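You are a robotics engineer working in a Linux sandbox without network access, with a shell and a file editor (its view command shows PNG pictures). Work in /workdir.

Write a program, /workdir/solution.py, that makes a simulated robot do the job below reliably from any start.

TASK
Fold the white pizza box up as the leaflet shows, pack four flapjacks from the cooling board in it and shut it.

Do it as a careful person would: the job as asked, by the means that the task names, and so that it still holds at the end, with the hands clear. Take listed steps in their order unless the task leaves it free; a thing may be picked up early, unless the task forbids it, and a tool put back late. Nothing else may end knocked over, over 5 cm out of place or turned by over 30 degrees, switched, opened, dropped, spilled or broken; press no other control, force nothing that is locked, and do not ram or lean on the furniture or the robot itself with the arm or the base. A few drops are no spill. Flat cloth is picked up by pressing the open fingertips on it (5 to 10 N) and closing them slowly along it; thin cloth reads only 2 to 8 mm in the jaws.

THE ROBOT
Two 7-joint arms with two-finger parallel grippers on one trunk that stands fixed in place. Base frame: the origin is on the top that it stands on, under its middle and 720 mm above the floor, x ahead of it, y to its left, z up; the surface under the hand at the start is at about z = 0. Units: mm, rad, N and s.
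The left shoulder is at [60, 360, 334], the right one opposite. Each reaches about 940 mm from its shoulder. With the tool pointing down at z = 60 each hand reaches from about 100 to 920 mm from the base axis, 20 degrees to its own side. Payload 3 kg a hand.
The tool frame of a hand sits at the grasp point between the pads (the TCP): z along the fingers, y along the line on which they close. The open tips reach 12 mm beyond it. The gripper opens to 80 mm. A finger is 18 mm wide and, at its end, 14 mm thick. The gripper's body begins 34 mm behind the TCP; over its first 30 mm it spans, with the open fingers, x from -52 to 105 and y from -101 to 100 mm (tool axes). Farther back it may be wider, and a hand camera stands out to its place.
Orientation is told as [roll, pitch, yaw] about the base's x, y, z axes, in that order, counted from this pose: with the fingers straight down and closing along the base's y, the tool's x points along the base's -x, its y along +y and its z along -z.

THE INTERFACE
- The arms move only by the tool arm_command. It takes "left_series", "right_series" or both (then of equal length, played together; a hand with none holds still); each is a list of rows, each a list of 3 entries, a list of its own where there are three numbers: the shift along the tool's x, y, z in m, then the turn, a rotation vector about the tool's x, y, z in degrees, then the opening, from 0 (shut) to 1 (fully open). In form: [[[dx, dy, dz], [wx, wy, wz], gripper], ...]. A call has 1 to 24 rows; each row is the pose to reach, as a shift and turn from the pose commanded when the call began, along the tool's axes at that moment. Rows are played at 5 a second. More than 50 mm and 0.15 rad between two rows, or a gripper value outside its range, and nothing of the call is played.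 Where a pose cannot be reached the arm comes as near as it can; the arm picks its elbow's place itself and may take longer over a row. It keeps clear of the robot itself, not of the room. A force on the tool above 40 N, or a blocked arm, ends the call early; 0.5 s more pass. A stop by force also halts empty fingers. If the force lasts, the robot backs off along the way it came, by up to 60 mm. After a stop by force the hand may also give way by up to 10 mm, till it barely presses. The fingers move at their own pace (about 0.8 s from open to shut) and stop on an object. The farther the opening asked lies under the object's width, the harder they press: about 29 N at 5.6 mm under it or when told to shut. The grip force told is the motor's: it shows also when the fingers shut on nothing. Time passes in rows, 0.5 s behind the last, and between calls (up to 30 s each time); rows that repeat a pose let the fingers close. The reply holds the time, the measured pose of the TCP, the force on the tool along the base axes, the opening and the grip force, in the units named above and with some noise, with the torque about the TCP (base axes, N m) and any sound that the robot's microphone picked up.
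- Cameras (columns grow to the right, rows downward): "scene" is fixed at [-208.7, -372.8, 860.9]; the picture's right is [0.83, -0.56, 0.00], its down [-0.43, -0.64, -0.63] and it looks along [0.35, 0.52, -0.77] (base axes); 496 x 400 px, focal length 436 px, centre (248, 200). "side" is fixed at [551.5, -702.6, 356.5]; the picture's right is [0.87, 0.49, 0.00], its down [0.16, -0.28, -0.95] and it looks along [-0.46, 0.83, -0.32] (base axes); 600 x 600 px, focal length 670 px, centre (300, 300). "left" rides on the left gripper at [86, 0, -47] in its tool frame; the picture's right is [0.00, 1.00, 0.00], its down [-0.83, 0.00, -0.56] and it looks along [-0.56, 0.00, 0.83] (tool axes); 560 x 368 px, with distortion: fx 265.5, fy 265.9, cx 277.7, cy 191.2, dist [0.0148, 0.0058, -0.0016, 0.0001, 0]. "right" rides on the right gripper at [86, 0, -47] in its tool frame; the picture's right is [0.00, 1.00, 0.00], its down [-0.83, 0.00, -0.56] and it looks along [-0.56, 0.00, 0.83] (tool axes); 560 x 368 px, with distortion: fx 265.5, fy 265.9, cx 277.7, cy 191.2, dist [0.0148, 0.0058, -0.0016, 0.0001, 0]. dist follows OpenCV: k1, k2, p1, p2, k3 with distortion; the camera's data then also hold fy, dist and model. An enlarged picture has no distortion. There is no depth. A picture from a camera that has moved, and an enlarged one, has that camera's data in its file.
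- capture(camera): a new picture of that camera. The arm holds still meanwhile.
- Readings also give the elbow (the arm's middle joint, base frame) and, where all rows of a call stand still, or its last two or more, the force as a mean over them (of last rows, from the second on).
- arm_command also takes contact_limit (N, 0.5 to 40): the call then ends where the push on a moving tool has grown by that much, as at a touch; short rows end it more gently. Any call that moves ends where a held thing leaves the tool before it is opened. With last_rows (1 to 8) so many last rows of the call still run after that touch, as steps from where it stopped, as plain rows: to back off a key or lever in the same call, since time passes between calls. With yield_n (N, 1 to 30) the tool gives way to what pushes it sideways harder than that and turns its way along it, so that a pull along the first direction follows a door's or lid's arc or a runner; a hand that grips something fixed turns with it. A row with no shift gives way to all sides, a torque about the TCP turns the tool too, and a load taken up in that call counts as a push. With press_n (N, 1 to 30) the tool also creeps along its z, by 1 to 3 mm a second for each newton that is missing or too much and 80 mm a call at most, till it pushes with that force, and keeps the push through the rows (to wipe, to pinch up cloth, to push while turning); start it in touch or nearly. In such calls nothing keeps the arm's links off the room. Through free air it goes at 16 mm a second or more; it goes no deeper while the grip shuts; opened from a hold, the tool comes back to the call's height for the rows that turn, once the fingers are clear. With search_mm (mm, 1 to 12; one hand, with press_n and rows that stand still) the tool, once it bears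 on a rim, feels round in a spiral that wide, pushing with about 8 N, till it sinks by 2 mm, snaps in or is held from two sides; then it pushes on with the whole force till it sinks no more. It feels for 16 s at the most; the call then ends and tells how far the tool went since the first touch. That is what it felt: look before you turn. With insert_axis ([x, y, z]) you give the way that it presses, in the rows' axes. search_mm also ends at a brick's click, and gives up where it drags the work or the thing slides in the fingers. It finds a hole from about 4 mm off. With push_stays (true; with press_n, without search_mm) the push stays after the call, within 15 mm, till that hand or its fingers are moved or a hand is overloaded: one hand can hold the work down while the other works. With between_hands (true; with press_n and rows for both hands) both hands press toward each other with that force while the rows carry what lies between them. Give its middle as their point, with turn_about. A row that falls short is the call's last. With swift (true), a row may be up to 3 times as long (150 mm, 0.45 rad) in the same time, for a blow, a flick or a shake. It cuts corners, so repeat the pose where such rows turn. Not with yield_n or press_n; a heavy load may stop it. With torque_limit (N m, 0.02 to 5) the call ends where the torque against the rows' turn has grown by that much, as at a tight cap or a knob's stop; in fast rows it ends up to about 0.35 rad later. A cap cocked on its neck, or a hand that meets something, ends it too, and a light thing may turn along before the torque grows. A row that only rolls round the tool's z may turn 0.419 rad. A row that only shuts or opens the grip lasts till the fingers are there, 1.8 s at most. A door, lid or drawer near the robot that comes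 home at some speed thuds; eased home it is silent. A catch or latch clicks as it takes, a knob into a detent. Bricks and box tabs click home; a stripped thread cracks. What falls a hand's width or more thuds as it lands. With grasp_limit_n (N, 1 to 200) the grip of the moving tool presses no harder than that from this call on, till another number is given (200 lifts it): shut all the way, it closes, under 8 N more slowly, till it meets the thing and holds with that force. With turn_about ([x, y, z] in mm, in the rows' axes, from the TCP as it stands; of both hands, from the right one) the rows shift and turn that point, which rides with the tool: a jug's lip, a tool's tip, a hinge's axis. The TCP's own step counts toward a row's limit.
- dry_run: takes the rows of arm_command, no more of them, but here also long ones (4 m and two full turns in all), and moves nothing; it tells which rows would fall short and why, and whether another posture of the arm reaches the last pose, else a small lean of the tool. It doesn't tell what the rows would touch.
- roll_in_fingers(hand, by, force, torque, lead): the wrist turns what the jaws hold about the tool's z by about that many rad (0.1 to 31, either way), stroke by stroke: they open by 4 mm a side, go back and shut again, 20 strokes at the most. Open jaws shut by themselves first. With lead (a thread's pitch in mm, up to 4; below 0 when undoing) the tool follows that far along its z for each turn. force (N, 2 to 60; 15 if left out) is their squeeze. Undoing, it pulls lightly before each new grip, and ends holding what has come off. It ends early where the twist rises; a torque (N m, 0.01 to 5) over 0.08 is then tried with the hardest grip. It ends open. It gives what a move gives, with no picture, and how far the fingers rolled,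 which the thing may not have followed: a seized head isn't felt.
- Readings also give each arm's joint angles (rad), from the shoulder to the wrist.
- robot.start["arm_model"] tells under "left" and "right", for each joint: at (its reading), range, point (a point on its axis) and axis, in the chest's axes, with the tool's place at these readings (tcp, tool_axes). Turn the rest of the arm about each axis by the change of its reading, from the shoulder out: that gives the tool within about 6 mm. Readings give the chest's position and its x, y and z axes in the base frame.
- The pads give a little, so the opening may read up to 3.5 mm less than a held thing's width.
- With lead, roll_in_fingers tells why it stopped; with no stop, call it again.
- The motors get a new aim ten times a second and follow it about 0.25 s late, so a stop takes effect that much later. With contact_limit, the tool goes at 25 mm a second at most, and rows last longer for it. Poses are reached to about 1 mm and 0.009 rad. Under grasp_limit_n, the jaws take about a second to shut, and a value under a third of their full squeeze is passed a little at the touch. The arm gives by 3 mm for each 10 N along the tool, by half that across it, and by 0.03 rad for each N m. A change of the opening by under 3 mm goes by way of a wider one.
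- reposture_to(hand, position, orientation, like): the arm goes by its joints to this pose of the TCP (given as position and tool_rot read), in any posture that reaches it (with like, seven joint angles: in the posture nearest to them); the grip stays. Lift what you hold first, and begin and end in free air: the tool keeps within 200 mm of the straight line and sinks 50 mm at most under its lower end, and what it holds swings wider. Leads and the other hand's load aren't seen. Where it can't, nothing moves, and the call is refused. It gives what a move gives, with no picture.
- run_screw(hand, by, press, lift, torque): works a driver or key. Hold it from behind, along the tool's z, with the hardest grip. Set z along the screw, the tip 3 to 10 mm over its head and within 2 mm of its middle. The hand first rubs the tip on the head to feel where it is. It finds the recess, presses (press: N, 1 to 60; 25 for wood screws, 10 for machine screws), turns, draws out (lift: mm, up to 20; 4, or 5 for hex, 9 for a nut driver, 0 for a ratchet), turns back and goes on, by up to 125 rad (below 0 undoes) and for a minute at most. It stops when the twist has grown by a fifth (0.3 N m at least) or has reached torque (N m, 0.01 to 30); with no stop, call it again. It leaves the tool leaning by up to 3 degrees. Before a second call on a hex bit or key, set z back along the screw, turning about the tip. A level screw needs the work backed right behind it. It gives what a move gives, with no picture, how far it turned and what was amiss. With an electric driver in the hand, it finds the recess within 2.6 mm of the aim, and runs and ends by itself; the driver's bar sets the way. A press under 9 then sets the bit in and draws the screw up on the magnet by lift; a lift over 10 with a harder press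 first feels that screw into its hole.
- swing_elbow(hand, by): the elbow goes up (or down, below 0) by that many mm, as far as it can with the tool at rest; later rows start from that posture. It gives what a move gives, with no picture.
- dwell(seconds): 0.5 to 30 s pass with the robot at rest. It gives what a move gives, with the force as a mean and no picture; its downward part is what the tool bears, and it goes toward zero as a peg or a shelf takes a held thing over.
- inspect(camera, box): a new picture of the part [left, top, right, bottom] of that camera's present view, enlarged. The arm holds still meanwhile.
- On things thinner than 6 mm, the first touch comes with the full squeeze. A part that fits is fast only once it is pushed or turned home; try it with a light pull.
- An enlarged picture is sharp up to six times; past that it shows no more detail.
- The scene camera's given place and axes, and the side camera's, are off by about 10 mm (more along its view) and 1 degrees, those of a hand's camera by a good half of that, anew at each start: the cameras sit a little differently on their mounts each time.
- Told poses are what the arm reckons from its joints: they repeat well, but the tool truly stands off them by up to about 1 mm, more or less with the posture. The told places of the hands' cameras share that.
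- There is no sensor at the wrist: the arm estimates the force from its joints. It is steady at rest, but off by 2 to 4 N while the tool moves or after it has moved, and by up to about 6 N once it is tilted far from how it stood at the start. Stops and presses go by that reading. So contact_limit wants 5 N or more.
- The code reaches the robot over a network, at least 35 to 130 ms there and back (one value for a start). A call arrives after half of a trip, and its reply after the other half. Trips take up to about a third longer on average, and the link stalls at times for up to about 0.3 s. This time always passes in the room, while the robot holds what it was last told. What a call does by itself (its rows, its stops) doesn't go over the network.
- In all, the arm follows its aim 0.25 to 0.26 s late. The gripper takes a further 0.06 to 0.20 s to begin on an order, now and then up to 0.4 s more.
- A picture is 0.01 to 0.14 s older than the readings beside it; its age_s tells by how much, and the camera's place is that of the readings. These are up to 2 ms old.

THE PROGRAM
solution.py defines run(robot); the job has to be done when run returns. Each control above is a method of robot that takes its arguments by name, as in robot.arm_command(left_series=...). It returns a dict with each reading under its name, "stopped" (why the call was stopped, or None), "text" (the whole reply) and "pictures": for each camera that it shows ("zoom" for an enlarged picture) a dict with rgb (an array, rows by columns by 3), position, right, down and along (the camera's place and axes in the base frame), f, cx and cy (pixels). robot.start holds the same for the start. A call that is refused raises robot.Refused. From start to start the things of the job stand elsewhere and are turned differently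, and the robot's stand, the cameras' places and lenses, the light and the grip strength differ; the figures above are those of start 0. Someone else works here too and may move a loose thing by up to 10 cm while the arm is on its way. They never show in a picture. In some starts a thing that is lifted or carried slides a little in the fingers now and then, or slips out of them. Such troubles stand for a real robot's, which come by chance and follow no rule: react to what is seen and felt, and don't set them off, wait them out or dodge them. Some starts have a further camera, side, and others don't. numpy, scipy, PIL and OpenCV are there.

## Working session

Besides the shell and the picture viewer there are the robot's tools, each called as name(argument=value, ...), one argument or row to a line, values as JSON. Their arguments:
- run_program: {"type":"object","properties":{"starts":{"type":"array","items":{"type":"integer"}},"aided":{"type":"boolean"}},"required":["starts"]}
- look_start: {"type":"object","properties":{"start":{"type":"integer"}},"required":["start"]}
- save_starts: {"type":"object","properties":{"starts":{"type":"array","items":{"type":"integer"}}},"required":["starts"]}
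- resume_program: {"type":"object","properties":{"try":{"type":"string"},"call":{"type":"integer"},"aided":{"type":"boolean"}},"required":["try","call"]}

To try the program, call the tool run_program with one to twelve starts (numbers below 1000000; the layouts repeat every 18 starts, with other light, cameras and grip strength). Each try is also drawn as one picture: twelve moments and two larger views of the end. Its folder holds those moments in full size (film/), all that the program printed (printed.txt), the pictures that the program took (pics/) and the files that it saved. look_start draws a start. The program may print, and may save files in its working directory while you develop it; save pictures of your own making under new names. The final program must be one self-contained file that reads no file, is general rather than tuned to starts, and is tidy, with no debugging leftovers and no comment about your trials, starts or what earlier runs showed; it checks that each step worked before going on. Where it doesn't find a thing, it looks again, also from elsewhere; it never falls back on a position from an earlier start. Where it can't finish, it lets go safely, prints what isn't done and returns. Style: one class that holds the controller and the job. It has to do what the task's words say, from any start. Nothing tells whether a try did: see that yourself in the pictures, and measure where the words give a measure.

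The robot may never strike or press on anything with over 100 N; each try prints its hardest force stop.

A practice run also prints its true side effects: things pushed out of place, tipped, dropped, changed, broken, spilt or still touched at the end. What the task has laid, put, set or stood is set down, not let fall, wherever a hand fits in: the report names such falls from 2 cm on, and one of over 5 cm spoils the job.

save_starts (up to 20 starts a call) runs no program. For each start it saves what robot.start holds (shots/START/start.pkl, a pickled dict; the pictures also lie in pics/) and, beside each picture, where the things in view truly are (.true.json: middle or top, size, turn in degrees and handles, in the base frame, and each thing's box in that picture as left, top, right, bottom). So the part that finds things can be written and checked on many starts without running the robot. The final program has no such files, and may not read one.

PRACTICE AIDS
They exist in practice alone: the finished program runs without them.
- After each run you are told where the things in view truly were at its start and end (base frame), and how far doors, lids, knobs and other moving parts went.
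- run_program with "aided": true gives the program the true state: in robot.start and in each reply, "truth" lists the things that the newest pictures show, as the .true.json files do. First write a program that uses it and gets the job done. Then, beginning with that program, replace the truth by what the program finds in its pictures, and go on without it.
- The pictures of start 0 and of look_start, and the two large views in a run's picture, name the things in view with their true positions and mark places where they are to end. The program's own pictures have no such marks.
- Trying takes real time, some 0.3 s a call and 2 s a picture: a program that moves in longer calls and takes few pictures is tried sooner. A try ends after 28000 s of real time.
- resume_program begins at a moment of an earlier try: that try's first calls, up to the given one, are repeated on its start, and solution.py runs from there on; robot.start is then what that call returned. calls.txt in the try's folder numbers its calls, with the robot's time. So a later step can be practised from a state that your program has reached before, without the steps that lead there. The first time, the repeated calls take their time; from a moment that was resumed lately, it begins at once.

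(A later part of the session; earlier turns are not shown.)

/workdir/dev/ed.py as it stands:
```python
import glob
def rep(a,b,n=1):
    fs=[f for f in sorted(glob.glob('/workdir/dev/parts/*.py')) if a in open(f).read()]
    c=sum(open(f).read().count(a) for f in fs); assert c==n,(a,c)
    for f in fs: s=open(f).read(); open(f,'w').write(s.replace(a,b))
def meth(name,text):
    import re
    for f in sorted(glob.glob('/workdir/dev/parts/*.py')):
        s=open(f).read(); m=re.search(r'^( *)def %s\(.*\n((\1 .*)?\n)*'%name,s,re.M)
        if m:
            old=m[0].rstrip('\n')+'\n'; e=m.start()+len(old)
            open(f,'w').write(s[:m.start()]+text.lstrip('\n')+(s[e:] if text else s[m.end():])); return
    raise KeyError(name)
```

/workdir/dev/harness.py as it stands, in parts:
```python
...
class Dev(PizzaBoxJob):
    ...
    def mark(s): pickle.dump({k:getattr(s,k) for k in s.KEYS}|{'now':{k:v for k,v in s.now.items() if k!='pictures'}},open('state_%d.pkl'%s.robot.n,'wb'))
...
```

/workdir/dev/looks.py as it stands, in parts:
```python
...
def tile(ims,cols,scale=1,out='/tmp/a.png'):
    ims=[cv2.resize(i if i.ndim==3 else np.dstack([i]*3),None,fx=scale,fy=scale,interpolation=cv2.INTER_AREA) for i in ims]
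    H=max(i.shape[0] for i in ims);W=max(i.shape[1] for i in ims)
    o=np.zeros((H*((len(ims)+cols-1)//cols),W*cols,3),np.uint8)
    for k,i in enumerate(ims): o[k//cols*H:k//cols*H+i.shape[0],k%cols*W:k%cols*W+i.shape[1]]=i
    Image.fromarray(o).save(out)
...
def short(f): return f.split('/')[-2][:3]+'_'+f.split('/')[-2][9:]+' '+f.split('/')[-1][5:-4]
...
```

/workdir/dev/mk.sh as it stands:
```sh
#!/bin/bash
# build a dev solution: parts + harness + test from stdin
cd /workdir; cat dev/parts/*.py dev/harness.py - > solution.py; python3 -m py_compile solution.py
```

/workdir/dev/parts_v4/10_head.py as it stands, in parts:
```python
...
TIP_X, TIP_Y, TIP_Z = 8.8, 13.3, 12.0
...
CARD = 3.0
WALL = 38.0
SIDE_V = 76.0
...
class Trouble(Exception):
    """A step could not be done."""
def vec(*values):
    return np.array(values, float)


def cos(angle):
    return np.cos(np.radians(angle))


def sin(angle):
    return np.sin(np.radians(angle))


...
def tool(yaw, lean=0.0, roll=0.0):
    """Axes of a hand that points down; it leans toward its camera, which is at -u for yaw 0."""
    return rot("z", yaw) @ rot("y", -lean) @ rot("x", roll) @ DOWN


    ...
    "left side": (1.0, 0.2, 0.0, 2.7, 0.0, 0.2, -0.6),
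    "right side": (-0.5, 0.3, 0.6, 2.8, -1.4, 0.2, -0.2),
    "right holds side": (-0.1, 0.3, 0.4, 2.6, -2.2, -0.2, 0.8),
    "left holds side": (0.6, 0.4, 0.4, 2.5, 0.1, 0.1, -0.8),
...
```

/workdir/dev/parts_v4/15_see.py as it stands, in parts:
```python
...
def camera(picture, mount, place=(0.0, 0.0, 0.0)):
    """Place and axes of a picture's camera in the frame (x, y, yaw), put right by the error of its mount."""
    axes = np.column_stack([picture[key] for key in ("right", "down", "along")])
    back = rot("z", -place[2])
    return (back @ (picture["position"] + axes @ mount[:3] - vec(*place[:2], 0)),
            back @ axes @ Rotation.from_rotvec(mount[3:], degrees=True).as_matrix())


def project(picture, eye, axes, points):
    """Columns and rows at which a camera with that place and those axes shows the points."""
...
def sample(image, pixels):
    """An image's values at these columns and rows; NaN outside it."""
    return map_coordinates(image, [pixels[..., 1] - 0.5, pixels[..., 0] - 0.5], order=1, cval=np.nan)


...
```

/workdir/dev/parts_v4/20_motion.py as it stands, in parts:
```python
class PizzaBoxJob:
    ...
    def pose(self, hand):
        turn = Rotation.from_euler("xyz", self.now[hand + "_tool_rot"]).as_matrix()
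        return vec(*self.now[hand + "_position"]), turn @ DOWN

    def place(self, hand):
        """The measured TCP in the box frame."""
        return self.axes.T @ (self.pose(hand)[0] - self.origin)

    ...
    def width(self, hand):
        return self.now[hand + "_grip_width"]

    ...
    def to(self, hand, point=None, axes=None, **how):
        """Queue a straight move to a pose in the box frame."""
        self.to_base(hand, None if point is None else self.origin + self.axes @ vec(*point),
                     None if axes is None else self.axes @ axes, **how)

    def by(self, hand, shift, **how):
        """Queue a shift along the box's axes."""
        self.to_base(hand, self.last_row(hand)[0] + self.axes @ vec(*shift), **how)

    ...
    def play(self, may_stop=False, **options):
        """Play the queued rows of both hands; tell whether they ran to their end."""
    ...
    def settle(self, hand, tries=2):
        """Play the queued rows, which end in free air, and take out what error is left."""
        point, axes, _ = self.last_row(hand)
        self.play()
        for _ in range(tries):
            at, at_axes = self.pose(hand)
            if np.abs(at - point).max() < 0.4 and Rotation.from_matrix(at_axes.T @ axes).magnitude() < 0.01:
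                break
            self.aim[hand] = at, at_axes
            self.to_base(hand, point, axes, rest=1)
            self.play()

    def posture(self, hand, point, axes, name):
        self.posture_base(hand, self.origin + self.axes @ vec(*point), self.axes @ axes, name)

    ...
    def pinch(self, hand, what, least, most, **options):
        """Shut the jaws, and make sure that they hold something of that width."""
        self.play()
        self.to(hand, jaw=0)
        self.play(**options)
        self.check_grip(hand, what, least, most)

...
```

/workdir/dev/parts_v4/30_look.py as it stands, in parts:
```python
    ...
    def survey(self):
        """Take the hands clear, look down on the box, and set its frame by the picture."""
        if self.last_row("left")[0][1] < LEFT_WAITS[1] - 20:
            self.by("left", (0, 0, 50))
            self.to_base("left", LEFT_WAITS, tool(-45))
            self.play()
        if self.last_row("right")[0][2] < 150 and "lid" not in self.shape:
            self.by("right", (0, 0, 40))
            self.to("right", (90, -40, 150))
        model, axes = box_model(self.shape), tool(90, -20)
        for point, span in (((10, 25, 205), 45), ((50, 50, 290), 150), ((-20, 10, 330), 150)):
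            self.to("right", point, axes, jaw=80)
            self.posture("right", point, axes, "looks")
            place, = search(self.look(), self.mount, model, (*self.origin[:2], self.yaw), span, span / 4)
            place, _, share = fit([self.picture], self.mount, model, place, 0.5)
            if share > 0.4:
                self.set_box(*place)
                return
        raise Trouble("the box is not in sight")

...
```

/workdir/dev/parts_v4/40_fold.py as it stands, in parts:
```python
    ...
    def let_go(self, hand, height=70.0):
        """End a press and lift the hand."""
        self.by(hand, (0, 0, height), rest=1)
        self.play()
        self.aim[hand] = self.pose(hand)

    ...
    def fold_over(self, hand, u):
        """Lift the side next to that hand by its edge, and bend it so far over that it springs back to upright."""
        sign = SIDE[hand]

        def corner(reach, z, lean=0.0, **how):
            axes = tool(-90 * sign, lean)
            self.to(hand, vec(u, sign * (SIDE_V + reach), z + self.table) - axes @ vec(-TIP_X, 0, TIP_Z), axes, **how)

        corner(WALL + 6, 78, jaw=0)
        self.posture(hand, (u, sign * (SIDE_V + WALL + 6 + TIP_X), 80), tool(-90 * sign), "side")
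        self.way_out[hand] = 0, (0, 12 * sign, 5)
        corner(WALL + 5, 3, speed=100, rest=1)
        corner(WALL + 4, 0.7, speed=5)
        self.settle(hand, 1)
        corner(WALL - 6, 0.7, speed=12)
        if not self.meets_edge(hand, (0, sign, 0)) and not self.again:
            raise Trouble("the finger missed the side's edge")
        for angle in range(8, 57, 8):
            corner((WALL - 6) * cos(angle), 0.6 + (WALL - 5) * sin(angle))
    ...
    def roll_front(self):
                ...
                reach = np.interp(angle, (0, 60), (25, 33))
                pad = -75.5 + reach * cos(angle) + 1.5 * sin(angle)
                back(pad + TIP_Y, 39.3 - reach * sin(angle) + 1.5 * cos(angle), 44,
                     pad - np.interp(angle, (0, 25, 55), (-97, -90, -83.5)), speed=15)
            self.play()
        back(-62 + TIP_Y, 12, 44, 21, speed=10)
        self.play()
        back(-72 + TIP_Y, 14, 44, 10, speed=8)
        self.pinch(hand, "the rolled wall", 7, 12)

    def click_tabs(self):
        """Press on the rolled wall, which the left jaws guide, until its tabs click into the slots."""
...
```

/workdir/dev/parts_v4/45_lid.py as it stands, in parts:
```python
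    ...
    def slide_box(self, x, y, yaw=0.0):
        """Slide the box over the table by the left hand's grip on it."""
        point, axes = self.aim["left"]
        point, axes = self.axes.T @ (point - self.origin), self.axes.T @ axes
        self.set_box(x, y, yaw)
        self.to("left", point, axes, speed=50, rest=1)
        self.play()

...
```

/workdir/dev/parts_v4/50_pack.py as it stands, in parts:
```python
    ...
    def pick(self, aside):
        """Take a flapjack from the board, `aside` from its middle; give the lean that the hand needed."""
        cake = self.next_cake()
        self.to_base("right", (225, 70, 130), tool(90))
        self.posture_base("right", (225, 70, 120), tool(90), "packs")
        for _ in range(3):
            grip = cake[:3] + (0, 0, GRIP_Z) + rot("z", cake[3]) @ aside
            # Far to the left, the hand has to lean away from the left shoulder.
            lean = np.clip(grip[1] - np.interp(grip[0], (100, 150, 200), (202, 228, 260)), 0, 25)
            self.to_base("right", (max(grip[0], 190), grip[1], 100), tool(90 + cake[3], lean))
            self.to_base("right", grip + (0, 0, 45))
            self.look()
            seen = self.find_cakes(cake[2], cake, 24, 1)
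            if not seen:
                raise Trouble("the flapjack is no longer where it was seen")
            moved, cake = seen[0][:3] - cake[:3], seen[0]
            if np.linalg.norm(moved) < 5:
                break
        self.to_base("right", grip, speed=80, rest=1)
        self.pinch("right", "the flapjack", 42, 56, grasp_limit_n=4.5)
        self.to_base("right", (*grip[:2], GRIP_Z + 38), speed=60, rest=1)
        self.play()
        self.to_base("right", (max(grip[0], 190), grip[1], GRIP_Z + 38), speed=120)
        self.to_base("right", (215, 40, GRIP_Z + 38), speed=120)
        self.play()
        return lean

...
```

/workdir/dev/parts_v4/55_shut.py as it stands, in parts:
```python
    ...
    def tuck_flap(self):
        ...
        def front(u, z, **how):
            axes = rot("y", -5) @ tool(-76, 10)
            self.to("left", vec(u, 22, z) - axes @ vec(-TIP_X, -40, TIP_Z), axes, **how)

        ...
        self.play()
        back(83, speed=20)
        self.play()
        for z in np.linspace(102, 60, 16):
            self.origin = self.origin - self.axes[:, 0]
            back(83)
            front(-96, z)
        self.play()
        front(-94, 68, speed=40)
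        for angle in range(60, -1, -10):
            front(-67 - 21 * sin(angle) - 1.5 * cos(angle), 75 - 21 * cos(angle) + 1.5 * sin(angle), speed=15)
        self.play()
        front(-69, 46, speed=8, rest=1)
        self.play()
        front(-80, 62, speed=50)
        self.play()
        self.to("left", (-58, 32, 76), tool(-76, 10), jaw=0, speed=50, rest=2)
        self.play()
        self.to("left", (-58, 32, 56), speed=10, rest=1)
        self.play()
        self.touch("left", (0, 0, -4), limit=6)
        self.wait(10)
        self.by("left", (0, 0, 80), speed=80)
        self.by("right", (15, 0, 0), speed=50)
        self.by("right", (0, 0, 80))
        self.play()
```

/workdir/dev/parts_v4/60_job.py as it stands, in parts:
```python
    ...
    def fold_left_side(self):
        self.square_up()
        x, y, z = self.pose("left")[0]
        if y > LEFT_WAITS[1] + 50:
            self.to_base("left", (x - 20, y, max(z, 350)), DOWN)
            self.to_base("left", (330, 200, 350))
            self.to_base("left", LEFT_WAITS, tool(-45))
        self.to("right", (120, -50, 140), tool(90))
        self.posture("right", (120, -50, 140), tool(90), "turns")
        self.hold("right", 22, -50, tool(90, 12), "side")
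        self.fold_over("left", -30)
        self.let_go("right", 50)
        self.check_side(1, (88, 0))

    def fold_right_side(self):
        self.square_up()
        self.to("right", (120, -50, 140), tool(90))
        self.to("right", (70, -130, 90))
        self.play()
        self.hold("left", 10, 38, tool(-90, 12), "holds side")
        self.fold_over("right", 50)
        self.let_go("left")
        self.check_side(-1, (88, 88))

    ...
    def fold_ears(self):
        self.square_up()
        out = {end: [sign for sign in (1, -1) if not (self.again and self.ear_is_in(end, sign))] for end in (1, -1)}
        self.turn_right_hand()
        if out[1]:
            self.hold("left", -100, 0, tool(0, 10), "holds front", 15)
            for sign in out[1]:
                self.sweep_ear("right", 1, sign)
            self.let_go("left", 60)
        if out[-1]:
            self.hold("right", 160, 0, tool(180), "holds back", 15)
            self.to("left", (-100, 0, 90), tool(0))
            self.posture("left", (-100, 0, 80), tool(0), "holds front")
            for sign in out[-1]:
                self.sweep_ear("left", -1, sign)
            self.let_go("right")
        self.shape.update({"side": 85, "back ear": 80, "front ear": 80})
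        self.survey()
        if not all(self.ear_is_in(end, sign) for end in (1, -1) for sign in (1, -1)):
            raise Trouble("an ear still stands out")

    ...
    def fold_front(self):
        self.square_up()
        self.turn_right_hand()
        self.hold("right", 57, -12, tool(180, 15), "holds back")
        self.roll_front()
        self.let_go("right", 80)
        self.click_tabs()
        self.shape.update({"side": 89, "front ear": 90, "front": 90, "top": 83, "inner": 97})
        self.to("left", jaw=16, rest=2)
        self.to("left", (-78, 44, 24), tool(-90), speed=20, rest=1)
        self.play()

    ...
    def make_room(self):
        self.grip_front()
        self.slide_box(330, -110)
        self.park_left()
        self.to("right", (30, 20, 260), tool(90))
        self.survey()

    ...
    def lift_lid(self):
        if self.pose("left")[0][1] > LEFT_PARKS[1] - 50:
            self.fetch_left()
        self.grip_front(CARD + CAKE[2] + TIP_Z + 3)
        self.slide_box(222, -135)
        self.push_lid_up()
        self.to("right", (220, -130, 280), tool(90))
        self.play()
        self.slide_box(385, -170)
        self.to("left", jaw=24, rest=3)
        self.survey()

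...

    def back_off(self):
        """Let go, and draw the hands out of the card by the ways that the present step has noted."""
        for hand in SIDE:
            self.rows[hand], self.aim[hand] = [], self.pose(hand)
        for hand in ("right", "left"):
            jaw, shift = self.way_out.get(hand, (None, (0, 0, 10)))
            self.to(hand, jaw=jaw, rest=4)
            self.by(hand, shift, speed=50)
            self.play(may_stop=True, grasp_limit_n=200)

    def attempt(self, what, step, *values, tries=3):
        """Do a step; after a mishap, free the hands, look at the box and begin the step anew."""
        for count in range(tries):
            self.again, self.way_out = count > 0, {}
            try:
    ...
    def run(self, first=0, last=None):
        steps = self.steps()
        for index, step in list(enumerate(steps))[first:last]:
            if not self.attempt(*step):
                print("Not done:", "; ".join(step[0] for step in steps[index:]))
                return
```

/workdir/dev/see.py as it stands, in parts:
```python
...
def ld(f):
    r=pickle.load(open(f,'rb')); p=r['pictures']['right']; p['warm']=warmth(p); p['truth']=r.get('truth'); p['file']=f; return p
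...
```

```bash
cd /workdir/dev; cat > /tmp/e.py <<'E'
from ed import *
meth('hold','''
    def hold(self, hand, u, v, axes, push=28.0):
        """Press the card to the table with two open fingertips, and keep pressing."""
        low = TIP_Z * -axes[2, 2] + TIP_X * abs(axes[2, 0]) + CARD
        self.way_out[hand] = 64, (0, 0, 38)
        self.to(hand, (u, v, 52), axes, jaw=64)
        self.to(hand, (u, v, low + 3), speed=120, rest=1)
        self.to(hand, (u, v, low - 1), speed=5)
        self.play()
        self.to(hand, rest=4)
        self.play(press_n=push, push_stays=True)
''')
rep('''        self.play()
        self.aim[hand] = self.pose(hand)

    def meets''','''        self.play()
        self.aim[hand] = self.pose(hand)
        self.way_out.pop(hand, None)

    def meets''')
rep('''        corner(WALL + 6, 78, jaw=0)
        self.posture(hand, (u, sign * (SIDE_V + WALL + 6 + TIP_X), 80), tool(-90 * sign), "side")
''','''        corner(WALL + 6, 28, jaw=0)
''')
rep('''        self.hold("right", 22, -50, tool(90, 12), "side")
        self.fold_over("left", -30)
        self.let_go("right", 50)
''','''        self.to("right", (70, -50, 60))
        self.hold("right", 22, -50, tool(90, 12))
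        self.to("left", (-30, 129, 90), tool(-90), jaw=0)
        self.posture("left", (-30, 129, 80), tool(-90), "side")
        self.fold_over("left", -30)
        self.let_go("right", 35)
''')
rep('''        self.to("right", (70, -130, 90))
        self.play()
        self.hold("left", 10, 38, tool(-90, 12), "holds side")
''','''        self.posture("right", (120, -50, 140), tool(90), "turns")
        self.to("right", (110, -130, 60))
        self.play()
        self.to("left", (10, 38, 90), tool(-90, 12))
        self.posture("left", (10, 38, 80), tool(-90, 12), "holds side")
        self.hold("left", 10, 38, tool(-90, 12))
''')
rep('''        if out[1]:
            self.hold("left", -100, 0, tool(0, 10), "holds front", 15)
''','''        self.to("left", (-100, 0, 90), tool(0, 10))
        self.posture("left", (-100, 0, 80), tool(0, 10), "holds front")
        if out[1]:
            self.hold("left", -100, 0, tool(0, 10), 15)
''')
rep('''            self.hold("right", 160, 0, tool(180), "holds back", 15)
''','''            self.to("right", (160, 0, 90))
            self.posture("right", (160, 0, 80), tool(180), "holds back")
            self.hold("right", 160, 0, tool(180), 15)
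''')
rep('''        self.hold("right", 57, -12, tool(180, 15), "holds back")
''','''        self.to("right", (57, -12, 90), tool(180, 15))
        self.posture("right", (57, -12, 80), tool(180, 15), "holds back")
        self.hold("right", 57, -12, tool(180, 15))
''')
rep('''    "right side": (-0.5, 0.3, 0.6, 2.8, -1.4, 0.2, -0.2),
''','')
rep('''            self.by("right", (0, 0, 40))
            self.to("right", (90, -40, 150))
''','''            # Close to its own shoulder, the arm has no room to rise.
            self.to("right", (*self.place("right")[:2], max(self.place("right")[2], 55)))
            self.to("right", (120, self.place("right")[1], 100))
            self.to("right", (110, -40, 160), tool(90))
            self.posture("right", (120, 20, 230), tool(90, -10), "looks")
''')
rep('''        self.pinch(hand, "the rolled wall", 7, 12)

    def click''','''        for _ in range(3):
            self.play()
            self.to(hand, jaw=0)
            self.play()
            if self.width(hand) <= 12:
                break
            # The tabs have wedged on the floor; eased, the wall top springs up and frees them.
            self.to(hand, jaw=21, rest=3)
        self.pinch(hand, "the rolled wall", 7, 12)

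    def click''')
meth('back_off','''
    def back_off(self):
        """Let go, and draw the hands out of the card by the ways that the present step has noted."""
        ways = {hand: self.way_out.get(hand, (None, (0, 0, 10))) for hand in ("right", "left")}
        for moving in (False, True):
            for hand, (jaw, shift) in ways.items():
                goal = self.place(hand) + moving * vec(*shift)
                for _ in range(2):
                    self.rows, self.aim[hand] = {"left": [], "right": []}, self.pose(hand)
                    self.to(hand, goal, jaw=jaw, speed=50, rest=4 * (not moving))
                    with suppress(Trouble, self.robot.Refused):
                        self.play(grasp_limit_n=200)
                        break
''')
rep('import re\n','import re\nfrom contextlib import suppress\n')
rep('''        front(-94, 68, speed=40)
        for angle in range(60, -1, -10):
            front(-67 - 21 * sin(angle) - 1.5 * cos(angle), 75 - 21 * cos(angle) + 1.5 * sin(angle), speed=15)
        self.play()
        front(-69, 46, speed=8, rest=1)
        self.play()
        front(-80, 62, speed=50)
        self.play()
        self.to("left", (-58, 32, 76), tool(-76, 10), jaw=0, speed=50, rest=2)
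        self.play()
''','''        front(-94, 68, speed=40)
        for angle in range(60, -1, -10):
            front(-67 - 21 * sin(angle) - 1.5 * cos(angle), 75 - 21 * cos(angle) + 1.5 * sin(angle), speed=15)
        for u in (-65, -62, -59):
            front(u, 54, speed=15, rest=1)
            self.play()
            front(u - 1.5, 46, speed=8, rest=1)
            self.play()
            if self.pose("left")[0][2] - self.aim["left"][0][2] < 4.5:
                break
            # The flap has come down on top of the front wall.
            front(u - 1.5, 55, speed=15)
        else:
            raise Trouble("the flap doesn't go in")
        front(-80, 62, speed=50)
        self.by("left", (0, 0, 18), speed=80)
        self.play()
        self.to("left", (-58, 32, 92), tool(-76, 10), jaw=0, speed=50, rest=2)
        self.to("left", (-58, 32, 76), speed=40)
        self.play()
''')
rep("self.slide_box(385, -170)","self.slide_box(365, -170)")
rep("self.slide_box(330, -110)","self.slide_box(342, -110)")
E
PYTHONPATH=. python3 /tmp/e.py; ./mk.sh <<'E'
def test(j): j.run(); j.mark()
E
python3 fake.py 1 3 2>&1 | cut -c1-200 | grep -v roll_front
```

```text
STEP 0 lay the blank out after call 0
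   9 find_blank 458 r  arms 99   | world 21 right_hand w_bracket | j4 0.05   [ 0.99 -0.04  0.22  2.99  0.99  0.71  0.28]
  10 draw_blank 505 r  arms 99   | world 8 right_hand w_bracket | j4 0.07   [1.03 0.23 0.28 2.91 1.26 0.55 0.05]
STEP 1 fold the left side up after call 12
STEP 2 fold the right side up after call 32
 126 fold_over 577 r  arms 14 left_bbox right_bbox | world 54 right_hand w_table | j4 0.28   [-0.37  0.48  0.54  2.68 -1.29  0.07 -0.17]
STEP 3 turn the ears in after call 53
STEP 4 roll the front wall and click its tabs after call 84
 290 let_go 534 r  arms 8 left_hand right_bbox | world 78 right_cam w_table | j4 0.50   [-0.86  0.75  1.31  2.54 -0.83  0.87 -1.98]
 296 click_tabs 670 r POST arms 43 left_nub right_hand | world 99   | j6 0.08   [ 0.42  0.29 -0.24  2.41 -2.54 -0.49  1.22]
 308 click_tabs 687 r  arms 35 left_l7 right_bbox | world 99   | j6 0.09   [ 0.21  0.3  -0.03  2.36 -2.67 -0.49  1.33]
 311 click_tabs 687 r POST arms 37 left_nub right_hand | world 99   | j6 0.09   [-1.    0.26  1.29  2.69 -0.61  0.45 -0.91]
STEP 5 stand the lid up after call 123
STEP 6 turn the right wing in after call 139
STEP 7 turn the left wing in after call 146
STEP 8 turn the flap in after call 153
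STEP 9 set the box by the cooling board after call 160
STEP 10 pack the first flapjack after call 167
STEP 11 pack the second flapjack after call 183
STEP 12 pack the third flapjack after call 199
 512 pick 856 r  arms 87 left_l0 right_bbox | world 1 right_l5c w_pole | j4 0.62   [ 0.57  0.67  0.94  2.3  -0.96  0.66  0.63]
 514 pick 864 r  arms 87 left_l0 right_bbox | world -1 right_l5c w_pole | j4 0.75   [ 0.67  0.76  0.82  2.25 -1.08  0.61  0.7 ]
 514 pick 864 r  arms 87 left_l0 right_bbox | world -1 right_l5c w_pole | j4 0.79   [ 0.67  0.76  0.82  2.25 -1.08  0.61  0.7 ]
 516 pick 866 r  arms 87 left_l0 right_bbox | world -1 right_l5c w_pole | j4 0.75   [ 0.61  0.7   0.9   2.28 -1.    0.64  0.65]
 519 pick 869 r  arms 88 left_l0 right_bbox | world 8 right_cam w_bracket | j4 0.51   [ 0.12  0.53  0.91  2.53 -1.02  0.48  0.3 ]
STEP 13 pack the fourth flapjack after call 214
STEP 14 lift the lid after call 229
STEP 15 lower the lid with its wings inside after call 248
 621 draw_lid_dow 937 r  arms 99   | world 6 right_hand w_frame | j4 0.37   [-1.38  0.83  1.59  2.3  -0.9   1.03 -0.66]
 624 draw_lid_dow 937 r POST arms 99   | world 6 right_hand w_frame | j4 0.69   [-1.36  0.48  1.49  2.34 -0.54  0.8  -0.89]
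 626 draw_lid_dow 937 l  arms 99   | world 2 left_hand w_leaflet | j4 0.20   [ 0.92  0.37 -0.26  1.9   0.18  0.79 -0.48]
 633 draw_lid_dow 943 l  arms 95 left_bbox right_bbox | world 6 right_hand w_frame | j4 0.40   [ 0.61  0.29  0.2   2.15 -0.06  0.6  -0.19]
 633 draw_lid_dow 943 r  arms 95 left_bbox right_bbox | world 6 right_hand w_frame | j4 0.40   [-1.64  0.47  1.75  2.64 -0.6   0.67 -0.77]
STEP 16 tuck the flap in and shut the lid after call 266
time 710
```

```bash
cd /workdir/dev; ls ../runs/08[56]_start*/look_*{next_cake,pick,put}.pkl | wc -l; cat > /tmp/cake.py <<'E'
from see import *
def oats(picture):
    scale = picture["f"] / picture["position"][2]
    rgb = cv2.GaussianBlur(np.asarray(picture["rgb"], np.float32), (0, 0), 0.7 * scale) + 8
    warm = np.log(rgb[..., 0] / rgb[..., 2])
    disc = cv2.getStructuringElement(cv2.MORPH_ELLIPSE, (int(K * scale) | 1,) * 2)
    brown, pale = (cv2.morphologyEx(warm, how, disc) + 0 * picture["warm"] for how in (cv2.MORPH_CLOSE, cv2.MORPH_OPEN))
    return brown, brown - pale
K=13
def truth(p): return [vec(*t['centre'],(t['yaw']+90+90)%180-90,t['tilt']) for t in p['truth'] if t['name']=='flapjack']
def load(f):
    p=ld(f); r=pickle.load(open(f,'rb')); p['mount']=r['mount']; p['box']=r['box']; return p
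def files(kind):
    return sorted(glob.glob(f'/workdir/runs/08[2-9]_start*/look_*_{kind}.pkl'))
if __name__=='__main__':
    for kind in('next_cake','pick','survey'):
        A=[];B=[];C=[];Dd=[]
        for f in files(kind):
            p=load(f)
            if not p['truth']: continue
            T=truth(p); brown,mot=oats(p); v=camera(p,p['mount'])
            ticks=np.arange(-200,500,3.); P=np.stack(np.meshgrid(ticks,ticks,25.),-1)[:,:,0]
            plan=sample(mot,project(p,*v,P))
            from scipy.ndimage import percentile_filter
            pf=percentile_filter(np.nan_to_num(plan),20,11)
            far=np.ones(pf.shape,bool)
            for t in T:
                far&=np.linalg.norm(P[...,:2]-t[:2],axis=-1)>50
                g=np.stack(np.meshgrid(np.arange(-15,16,3.),np.arange(-15,16,3.),10),-1)[:,:,0]+t[:3]
                s=sample(mot,project(p,*v,g))
                if np.isfinite(s).all(): A.append((np.percentile(s,20),short(f)))
            i=np.unravel_index((pf*far).argmax(),pf.shape); B.append((pf[i],short(f),P[i][:2]))
        A.sort(); B.sort(key=lambda b:-b[0])
        print(kind,len(A),'cake min',[('%.2f'%a,b) for a,b in A[:4]],'median %.2f'%A[len(A)//2][0]); print('   other max',[('%.2f'%b[0],*b[1:]) for b in B[:5]])
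E
PYTHONPATH=. python3 /tmp/cake.py
```

```text
95Traceback (most recent call last):
  File "/tmp/cake.py", line 1, in <module>
    from see import *
  File "/workdir/dev/see.py", line 2, in <module>
    exec(open('/workdir/dev/parts/10_head.py').read()+open('/workdir/dev/parts/15_see.py').read())
    ~~~~^^^^^^^^^^^^^^^^^^^^^^^^^^^^^^^^^^^^^^^^^^^^^^^^^^^^^^^^^^^^^^^^^^^^^^^^^^^^^^^^^^^^^^^^^^
  File "<string>", line 9, in <module>
ModuleNotFoundError: No module named 'cv2'
```

```bash
cd /workdir/dev; echo $PYTHONPATH; cp /tmp/cake.py cake.py; python3 cake.py
```

```text
next_cake 64 cake min [('0.07', '085_25 169_next_cake'), ('0.08', '086_29 032_next_cake'), ('0.08', '085_19 203_next_cake'), ('0.08', '085_19 171_next_cake')] median 0.13
   other max [('0.09', '085_18 226_next_cake', array([214., 361.])), ('0.08', '085_18 246_next_cake', array([214., 373.])), ('0.08', '085_18 184_next_cake', array([196., 346.])), ('0.08', '085_18 205_next_cake', array([238., 346.])), ('0.05', '085_22 182_next_cake', array([-11.,  19.]))]
pick 43 cake min [('0.08', '085_19 186_pick'), ('0.10', '085_25 194_pick'), ('0.12', '086_29 022_pick'), ('0.12', '085_22 207_pick')] median 0.18
   other max [('0.10', '086_26 036_pick', array([268., 166.])), ('0.09', '085_18 250_pick', array([226., 271.])), ('0.09', '085_18 209_pick', array([253., 319.])), ('0.08', '085_22 248_pick', array([220., 259.])), ('0.08', '085_22 186_pick', array([142., 250.]))]
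survey 109 cake min [('0.01', '085_24 304_survey'), ('0.01', '085_24 288_survey'), ('0.01', '085_24 304_survey'), ('0.01', '085_24 288_survey')] median 0.12
   other max [('0.13', '085_18 224_survey', array([436., -20.])), ('0.13', '085_18 203_survey', array([439., -17.])), ('0.12', '085_18 035_survey', array([400., -11.])), ('0.12', '085_18 182_survey', array([439., -14.])), ('0.11', '085_18 303_survey', array([499., -92.]))]
```

```bash
cd /workdir/dev; cat > /tmp/v.py <<'E'
import sys; sys.path.insert(0,'/workdir/dev')
from cake import *
def speck(picture):
    scale = picture["f"] / picture["position"][2]
    rgb = cv2.GaussianBlur(np.asarray(picture["rgb"], np.float32), (0, 0), 1.0 * scale) + 8
    g=np.log(rgb[...,1]); gy,gx=np.gradient(g*scale)
    a,b,c=(cv2.GaussianBlur(x,(0,0),4*scale) for x in(gx*gx,gx*gy,gy*gy))
    return np.sqrt(np.maximum(0,(a+c)/2-np.hypot((a-c)/2,b)))
ims=[]
for f in ('085_start25/look_169_next_cake','086_start29/look_032_next_cake','085_start18/look_226_next_cake','086_start26/look_036_pick','085_start18/look_224_survey'):
    p=load('/workdir/runs/'+f+'.pkl'); b,m=oats(p)
    u=lambda x,k:np.clip(np.nan_to_num(x)*k,0,255).astype(np.uint8)
    ims+=[lab(p['rgb'],f),u(m,700),u(speck(p),8000)]
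tile(ims,3,1)
E
python3 /tmp/v.py
```

```text
(no output)
```

View /tmp/a.png

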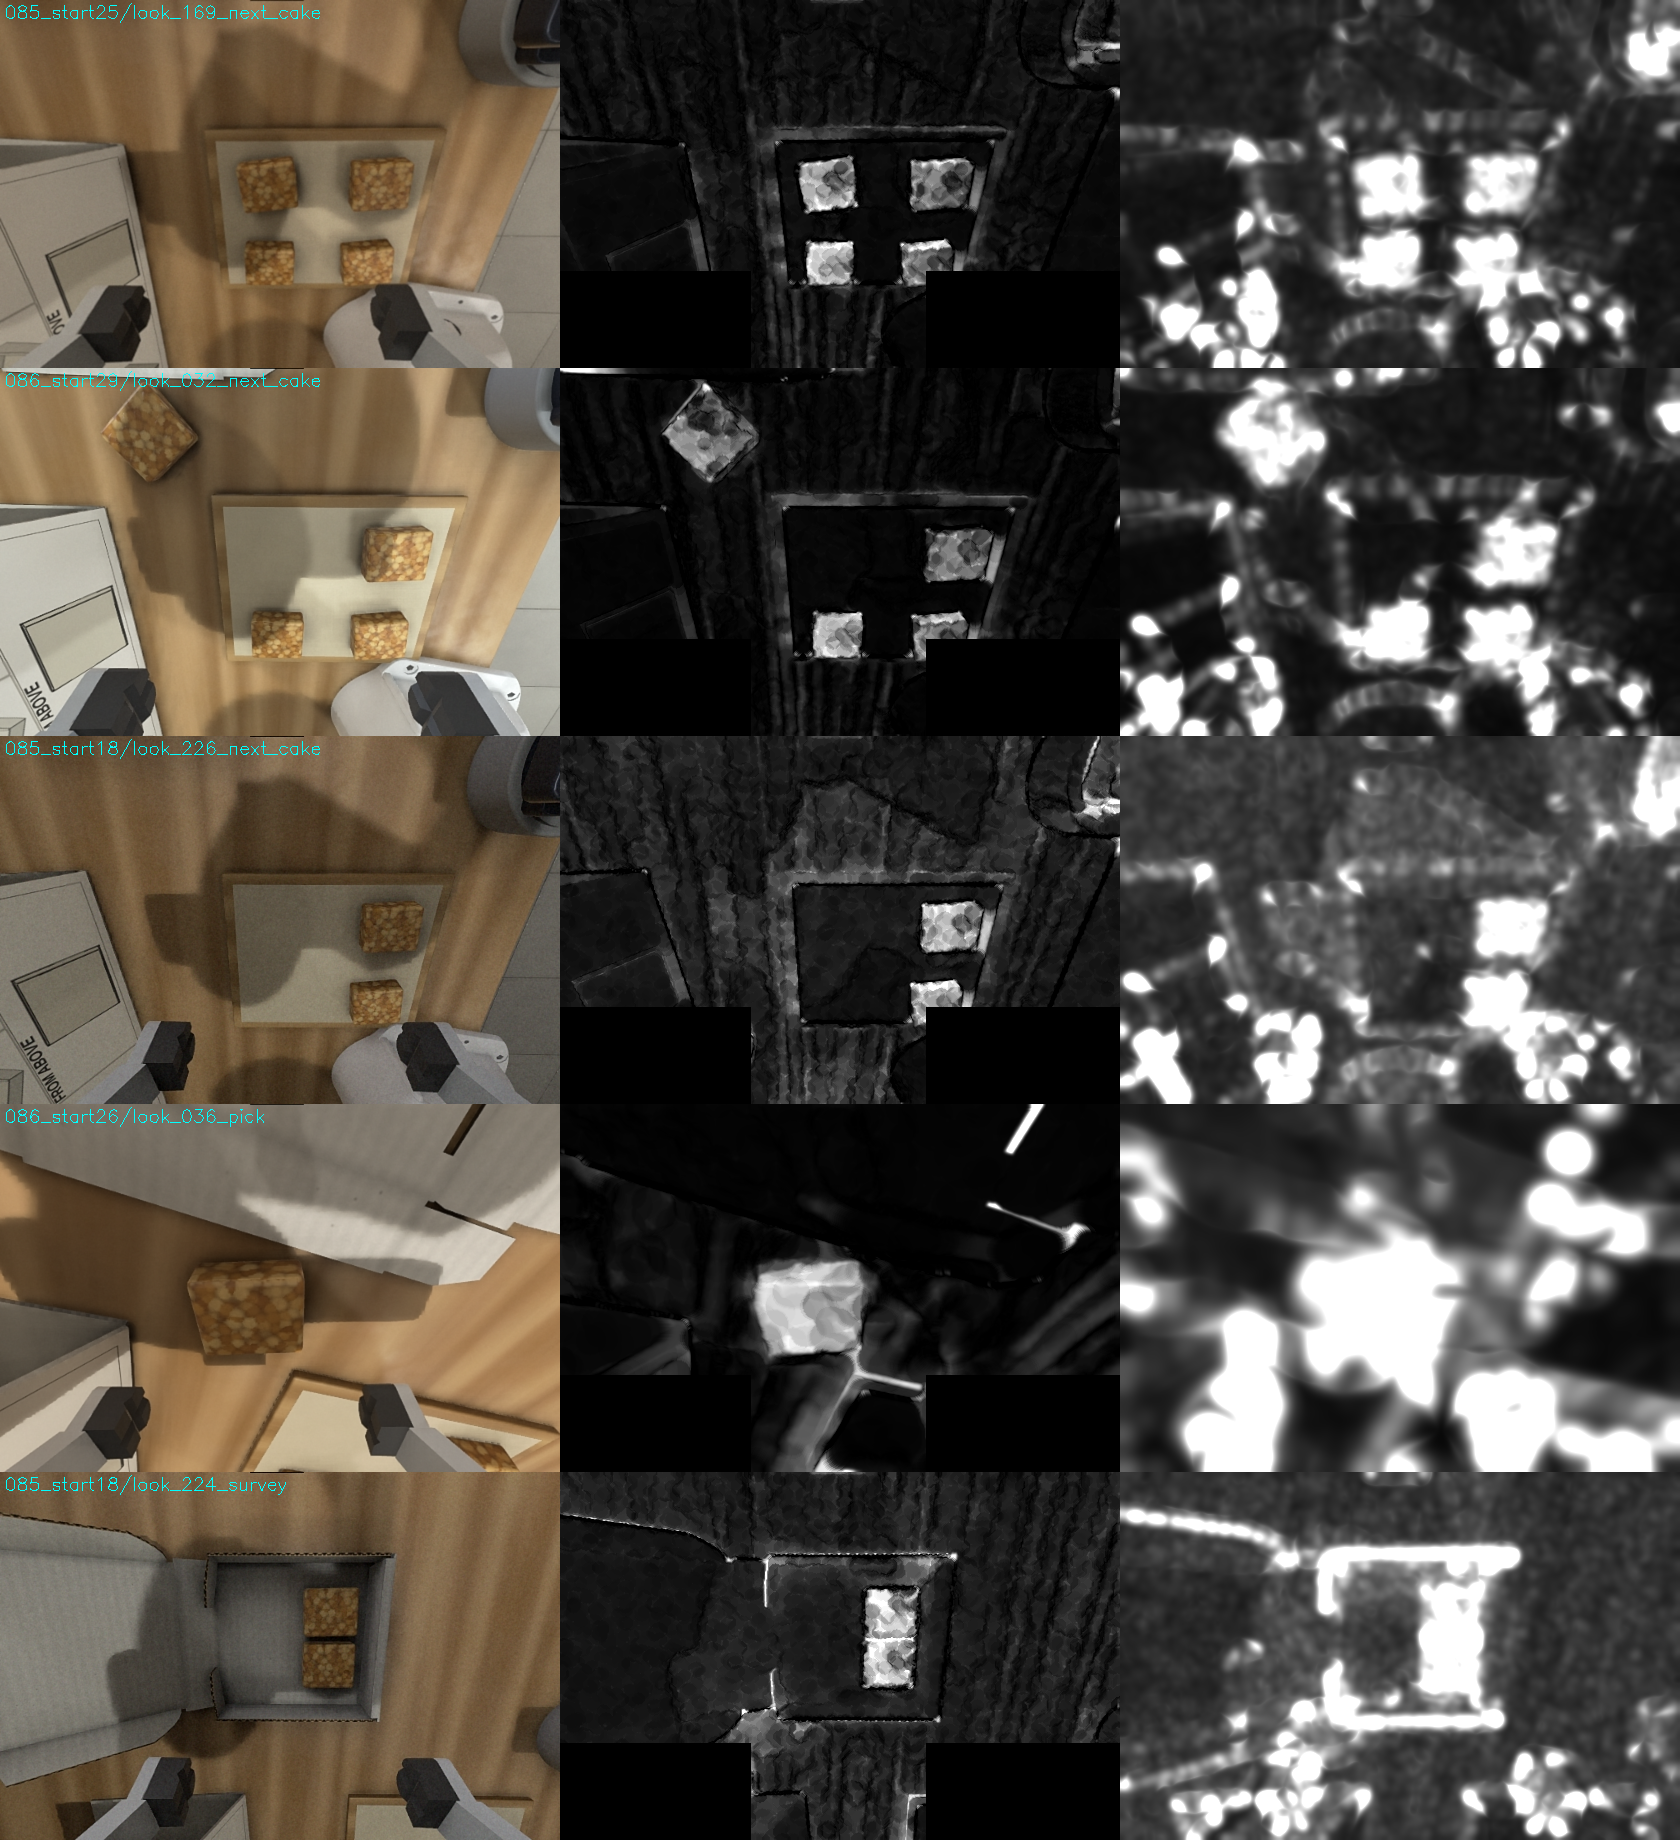

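```bash
cd /workdir/dev; cat > cake.py <<'E'
from see import *
def truth(p): return [vec(*t['centre'],(t['yaw']+90+90)%180-90,t['tilt']) for t in p['truth'] if t['name']=='flapjack']
def load(f):
    p=ld(f); r=pickle.load(open(f,'rb')); p['mount']=r['mount']; p['box']=r['box']; p['shape']=r['shape']; return p
def files(kind,runs='08[2-9]'):
    return sorted(glob.glob(f'/workdir/runs/{runs}_start*/look_*_{kind}.pkl'))
E
cat > /tmp/v.py <<'E'
import sys; sys.path.insert(0,'/workdir/dev')
from cake import *
from scipy.ndimage import percentile_filter
def oats(picture):
    scale = picture["f"] / picture["position"][2]
    green = np.log(cv2.GaussianBlur(np.asarray(picture["rgb"], np.float32)[...,1], (0, 0), S1 * scale) + 8)
    gy,gx=np.gradient(green*scale)
    a,b,c=(cv2.GaussianBlur(x,(0,0),S2*scale) for x in(gx*gx,gx*gy,gy*gy))
    speck=np.sqrt(np.maximum(0,(a+c)/2-np.hypot((a-c)/2,b)))
    card, wood = np.nanpercentile(picture["warm"], (3, 85))
    return speck*(picture["warm"]>(card+wood)/2)+0*picture["warm"]
PS={k:[load(f) for f in files(k)] for k in('next_cake','pick','survey')}
for S1,S2 in((1,3),(.8,2.5),(1.3,3)):
  print(S1,S2)
  for kind in PS:
    A=[];B=[]
    for p in PS[kind]:
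        f=p['file']
        if not p['truth'] or p['shape'].get('back',0)>60 or (kind=='survey' and 'flap' not in p['shape']): continue
        T=truth(p); mot=oats(p); v=camera(p,p['mount'])
        ticks=np.arange(-200,500,3.); P=np.stack(np.meshgrid(ticks,ticks,25.),-1)[:,:,0]
        plan=sample(mot,project(p,*v,P))
        pf=percentile_filter(np.nan_to_num(plan),20,11)
        far=np.ones(pf.shape,bool)
        for t in T:
            far&=np.linalg.norm(P[...,:2]-t[:2],axis=-1)>50
            g=np.stack(np.meshgrid(np.arange(-15,16,3.),np.arange(-15,16,3.),10),-1)[:,:,0]+t[:3]
            s=sample(mot,project(p,*v,g))
            if np.isfinite(s).all(): A.append((np.percentile(s,20),short(f)[:10]))
        i=np.unravel_index((pf*far).argmax(),pf.shape); B.append((pf[i],short(f)[:10],P[i][:2]))
    A.sort(); B.sort(key=lambda b:-b[0])
    print(kind,len(A),'cake min',*['%.3f %s'%a for a in A[:3]],'median %.3f'%A[len(A)//2][0],'|  other max',*['%.3f %s %s'%b for b in B[:3]])
E
python3 /tmp/v.py
```

```text
1 3
next_cake 64 cake min 0.024 086_26 032 0.024 086_29 032 0.025 085_19 227 median 0.030 |  other max 0.017 085_18 246 [151. 322.] 0.016 085_18 184 [154. 322.] 0.016 085_18 205 [154. 322.]
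pick 43 cake min 0.018 085_19 186 0.026 085_19 231 0.026 085_25 194 median 0.034 |  other max 0.037 085_18 250 [151. 478.] 0.031 085_22 248 [136. 499.] 0.027 085_25 246 [145. 496.]
survey 65 cake min 0.024 085_25 280 0.024 085_25 240 0.024 085_25 209 median 0.030 |  other max 0.016 085_18 182 [430. -23.] 0.016 085_18 203 [433. -23.] 0.015 085_18 224 [433. -20.]
0.8 2.5
next_cake 64 cake min 0.024 086_26 032 0.024 086_29 032 0.027 086_27 032 median 0.033 |  other max 0.018 085_18 246 [151. 322.] 0.017 085_18 184 [157. 325.] 0.017 085_18 205 [154. 325.]
pick 43 cake min 0.019 085_19 186 0.028 085_19 219 0.028 085_19 231 median 0.040 |  other max 0.039 085_18 250 [133. 499.] 0.032 085_22 248 [136. 496.] 0.031 085_25 246 [139. 499.]
survey 65 cake min 0.025 085_25 280 0.025 085_25 240 0.025 085_25 260 median 0.032 |  other max 0.020 085_18 182 [436. -20.] 0.019 085_18 203 [433. -23.] 0.018 085_18 224 [433. -20.]
1.3 3
next_cake 64 cake min 0.020 085_25 169 0.020 086_29 032 0.020 085_25 211 median 0.024 |  other max 0.014 085_18 205 [154. 322.] 0.014 085_22 244 [151. 316.] 0.014 085_18 246 [151. 319.]
pick 43 cake min 0.016 085_19 186 0.020 085_25 194 0.022 085_19 207 median 0.025 |  other max 0.033 085_18 250 [157. 481.] 0.025 085_22 248 [142. 493.] 0.022 085_24 235 [139. 499.]
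survey 65 cake min 0.020 085_25 280 0.020 085_25 280 0.020 085_25 209 median 0.024 |  other max 0.012 083_14 283 [265.  67.] 0.012 085_18 203 [433. -23.] 0.011 083_14 272 [268.  70.]
```

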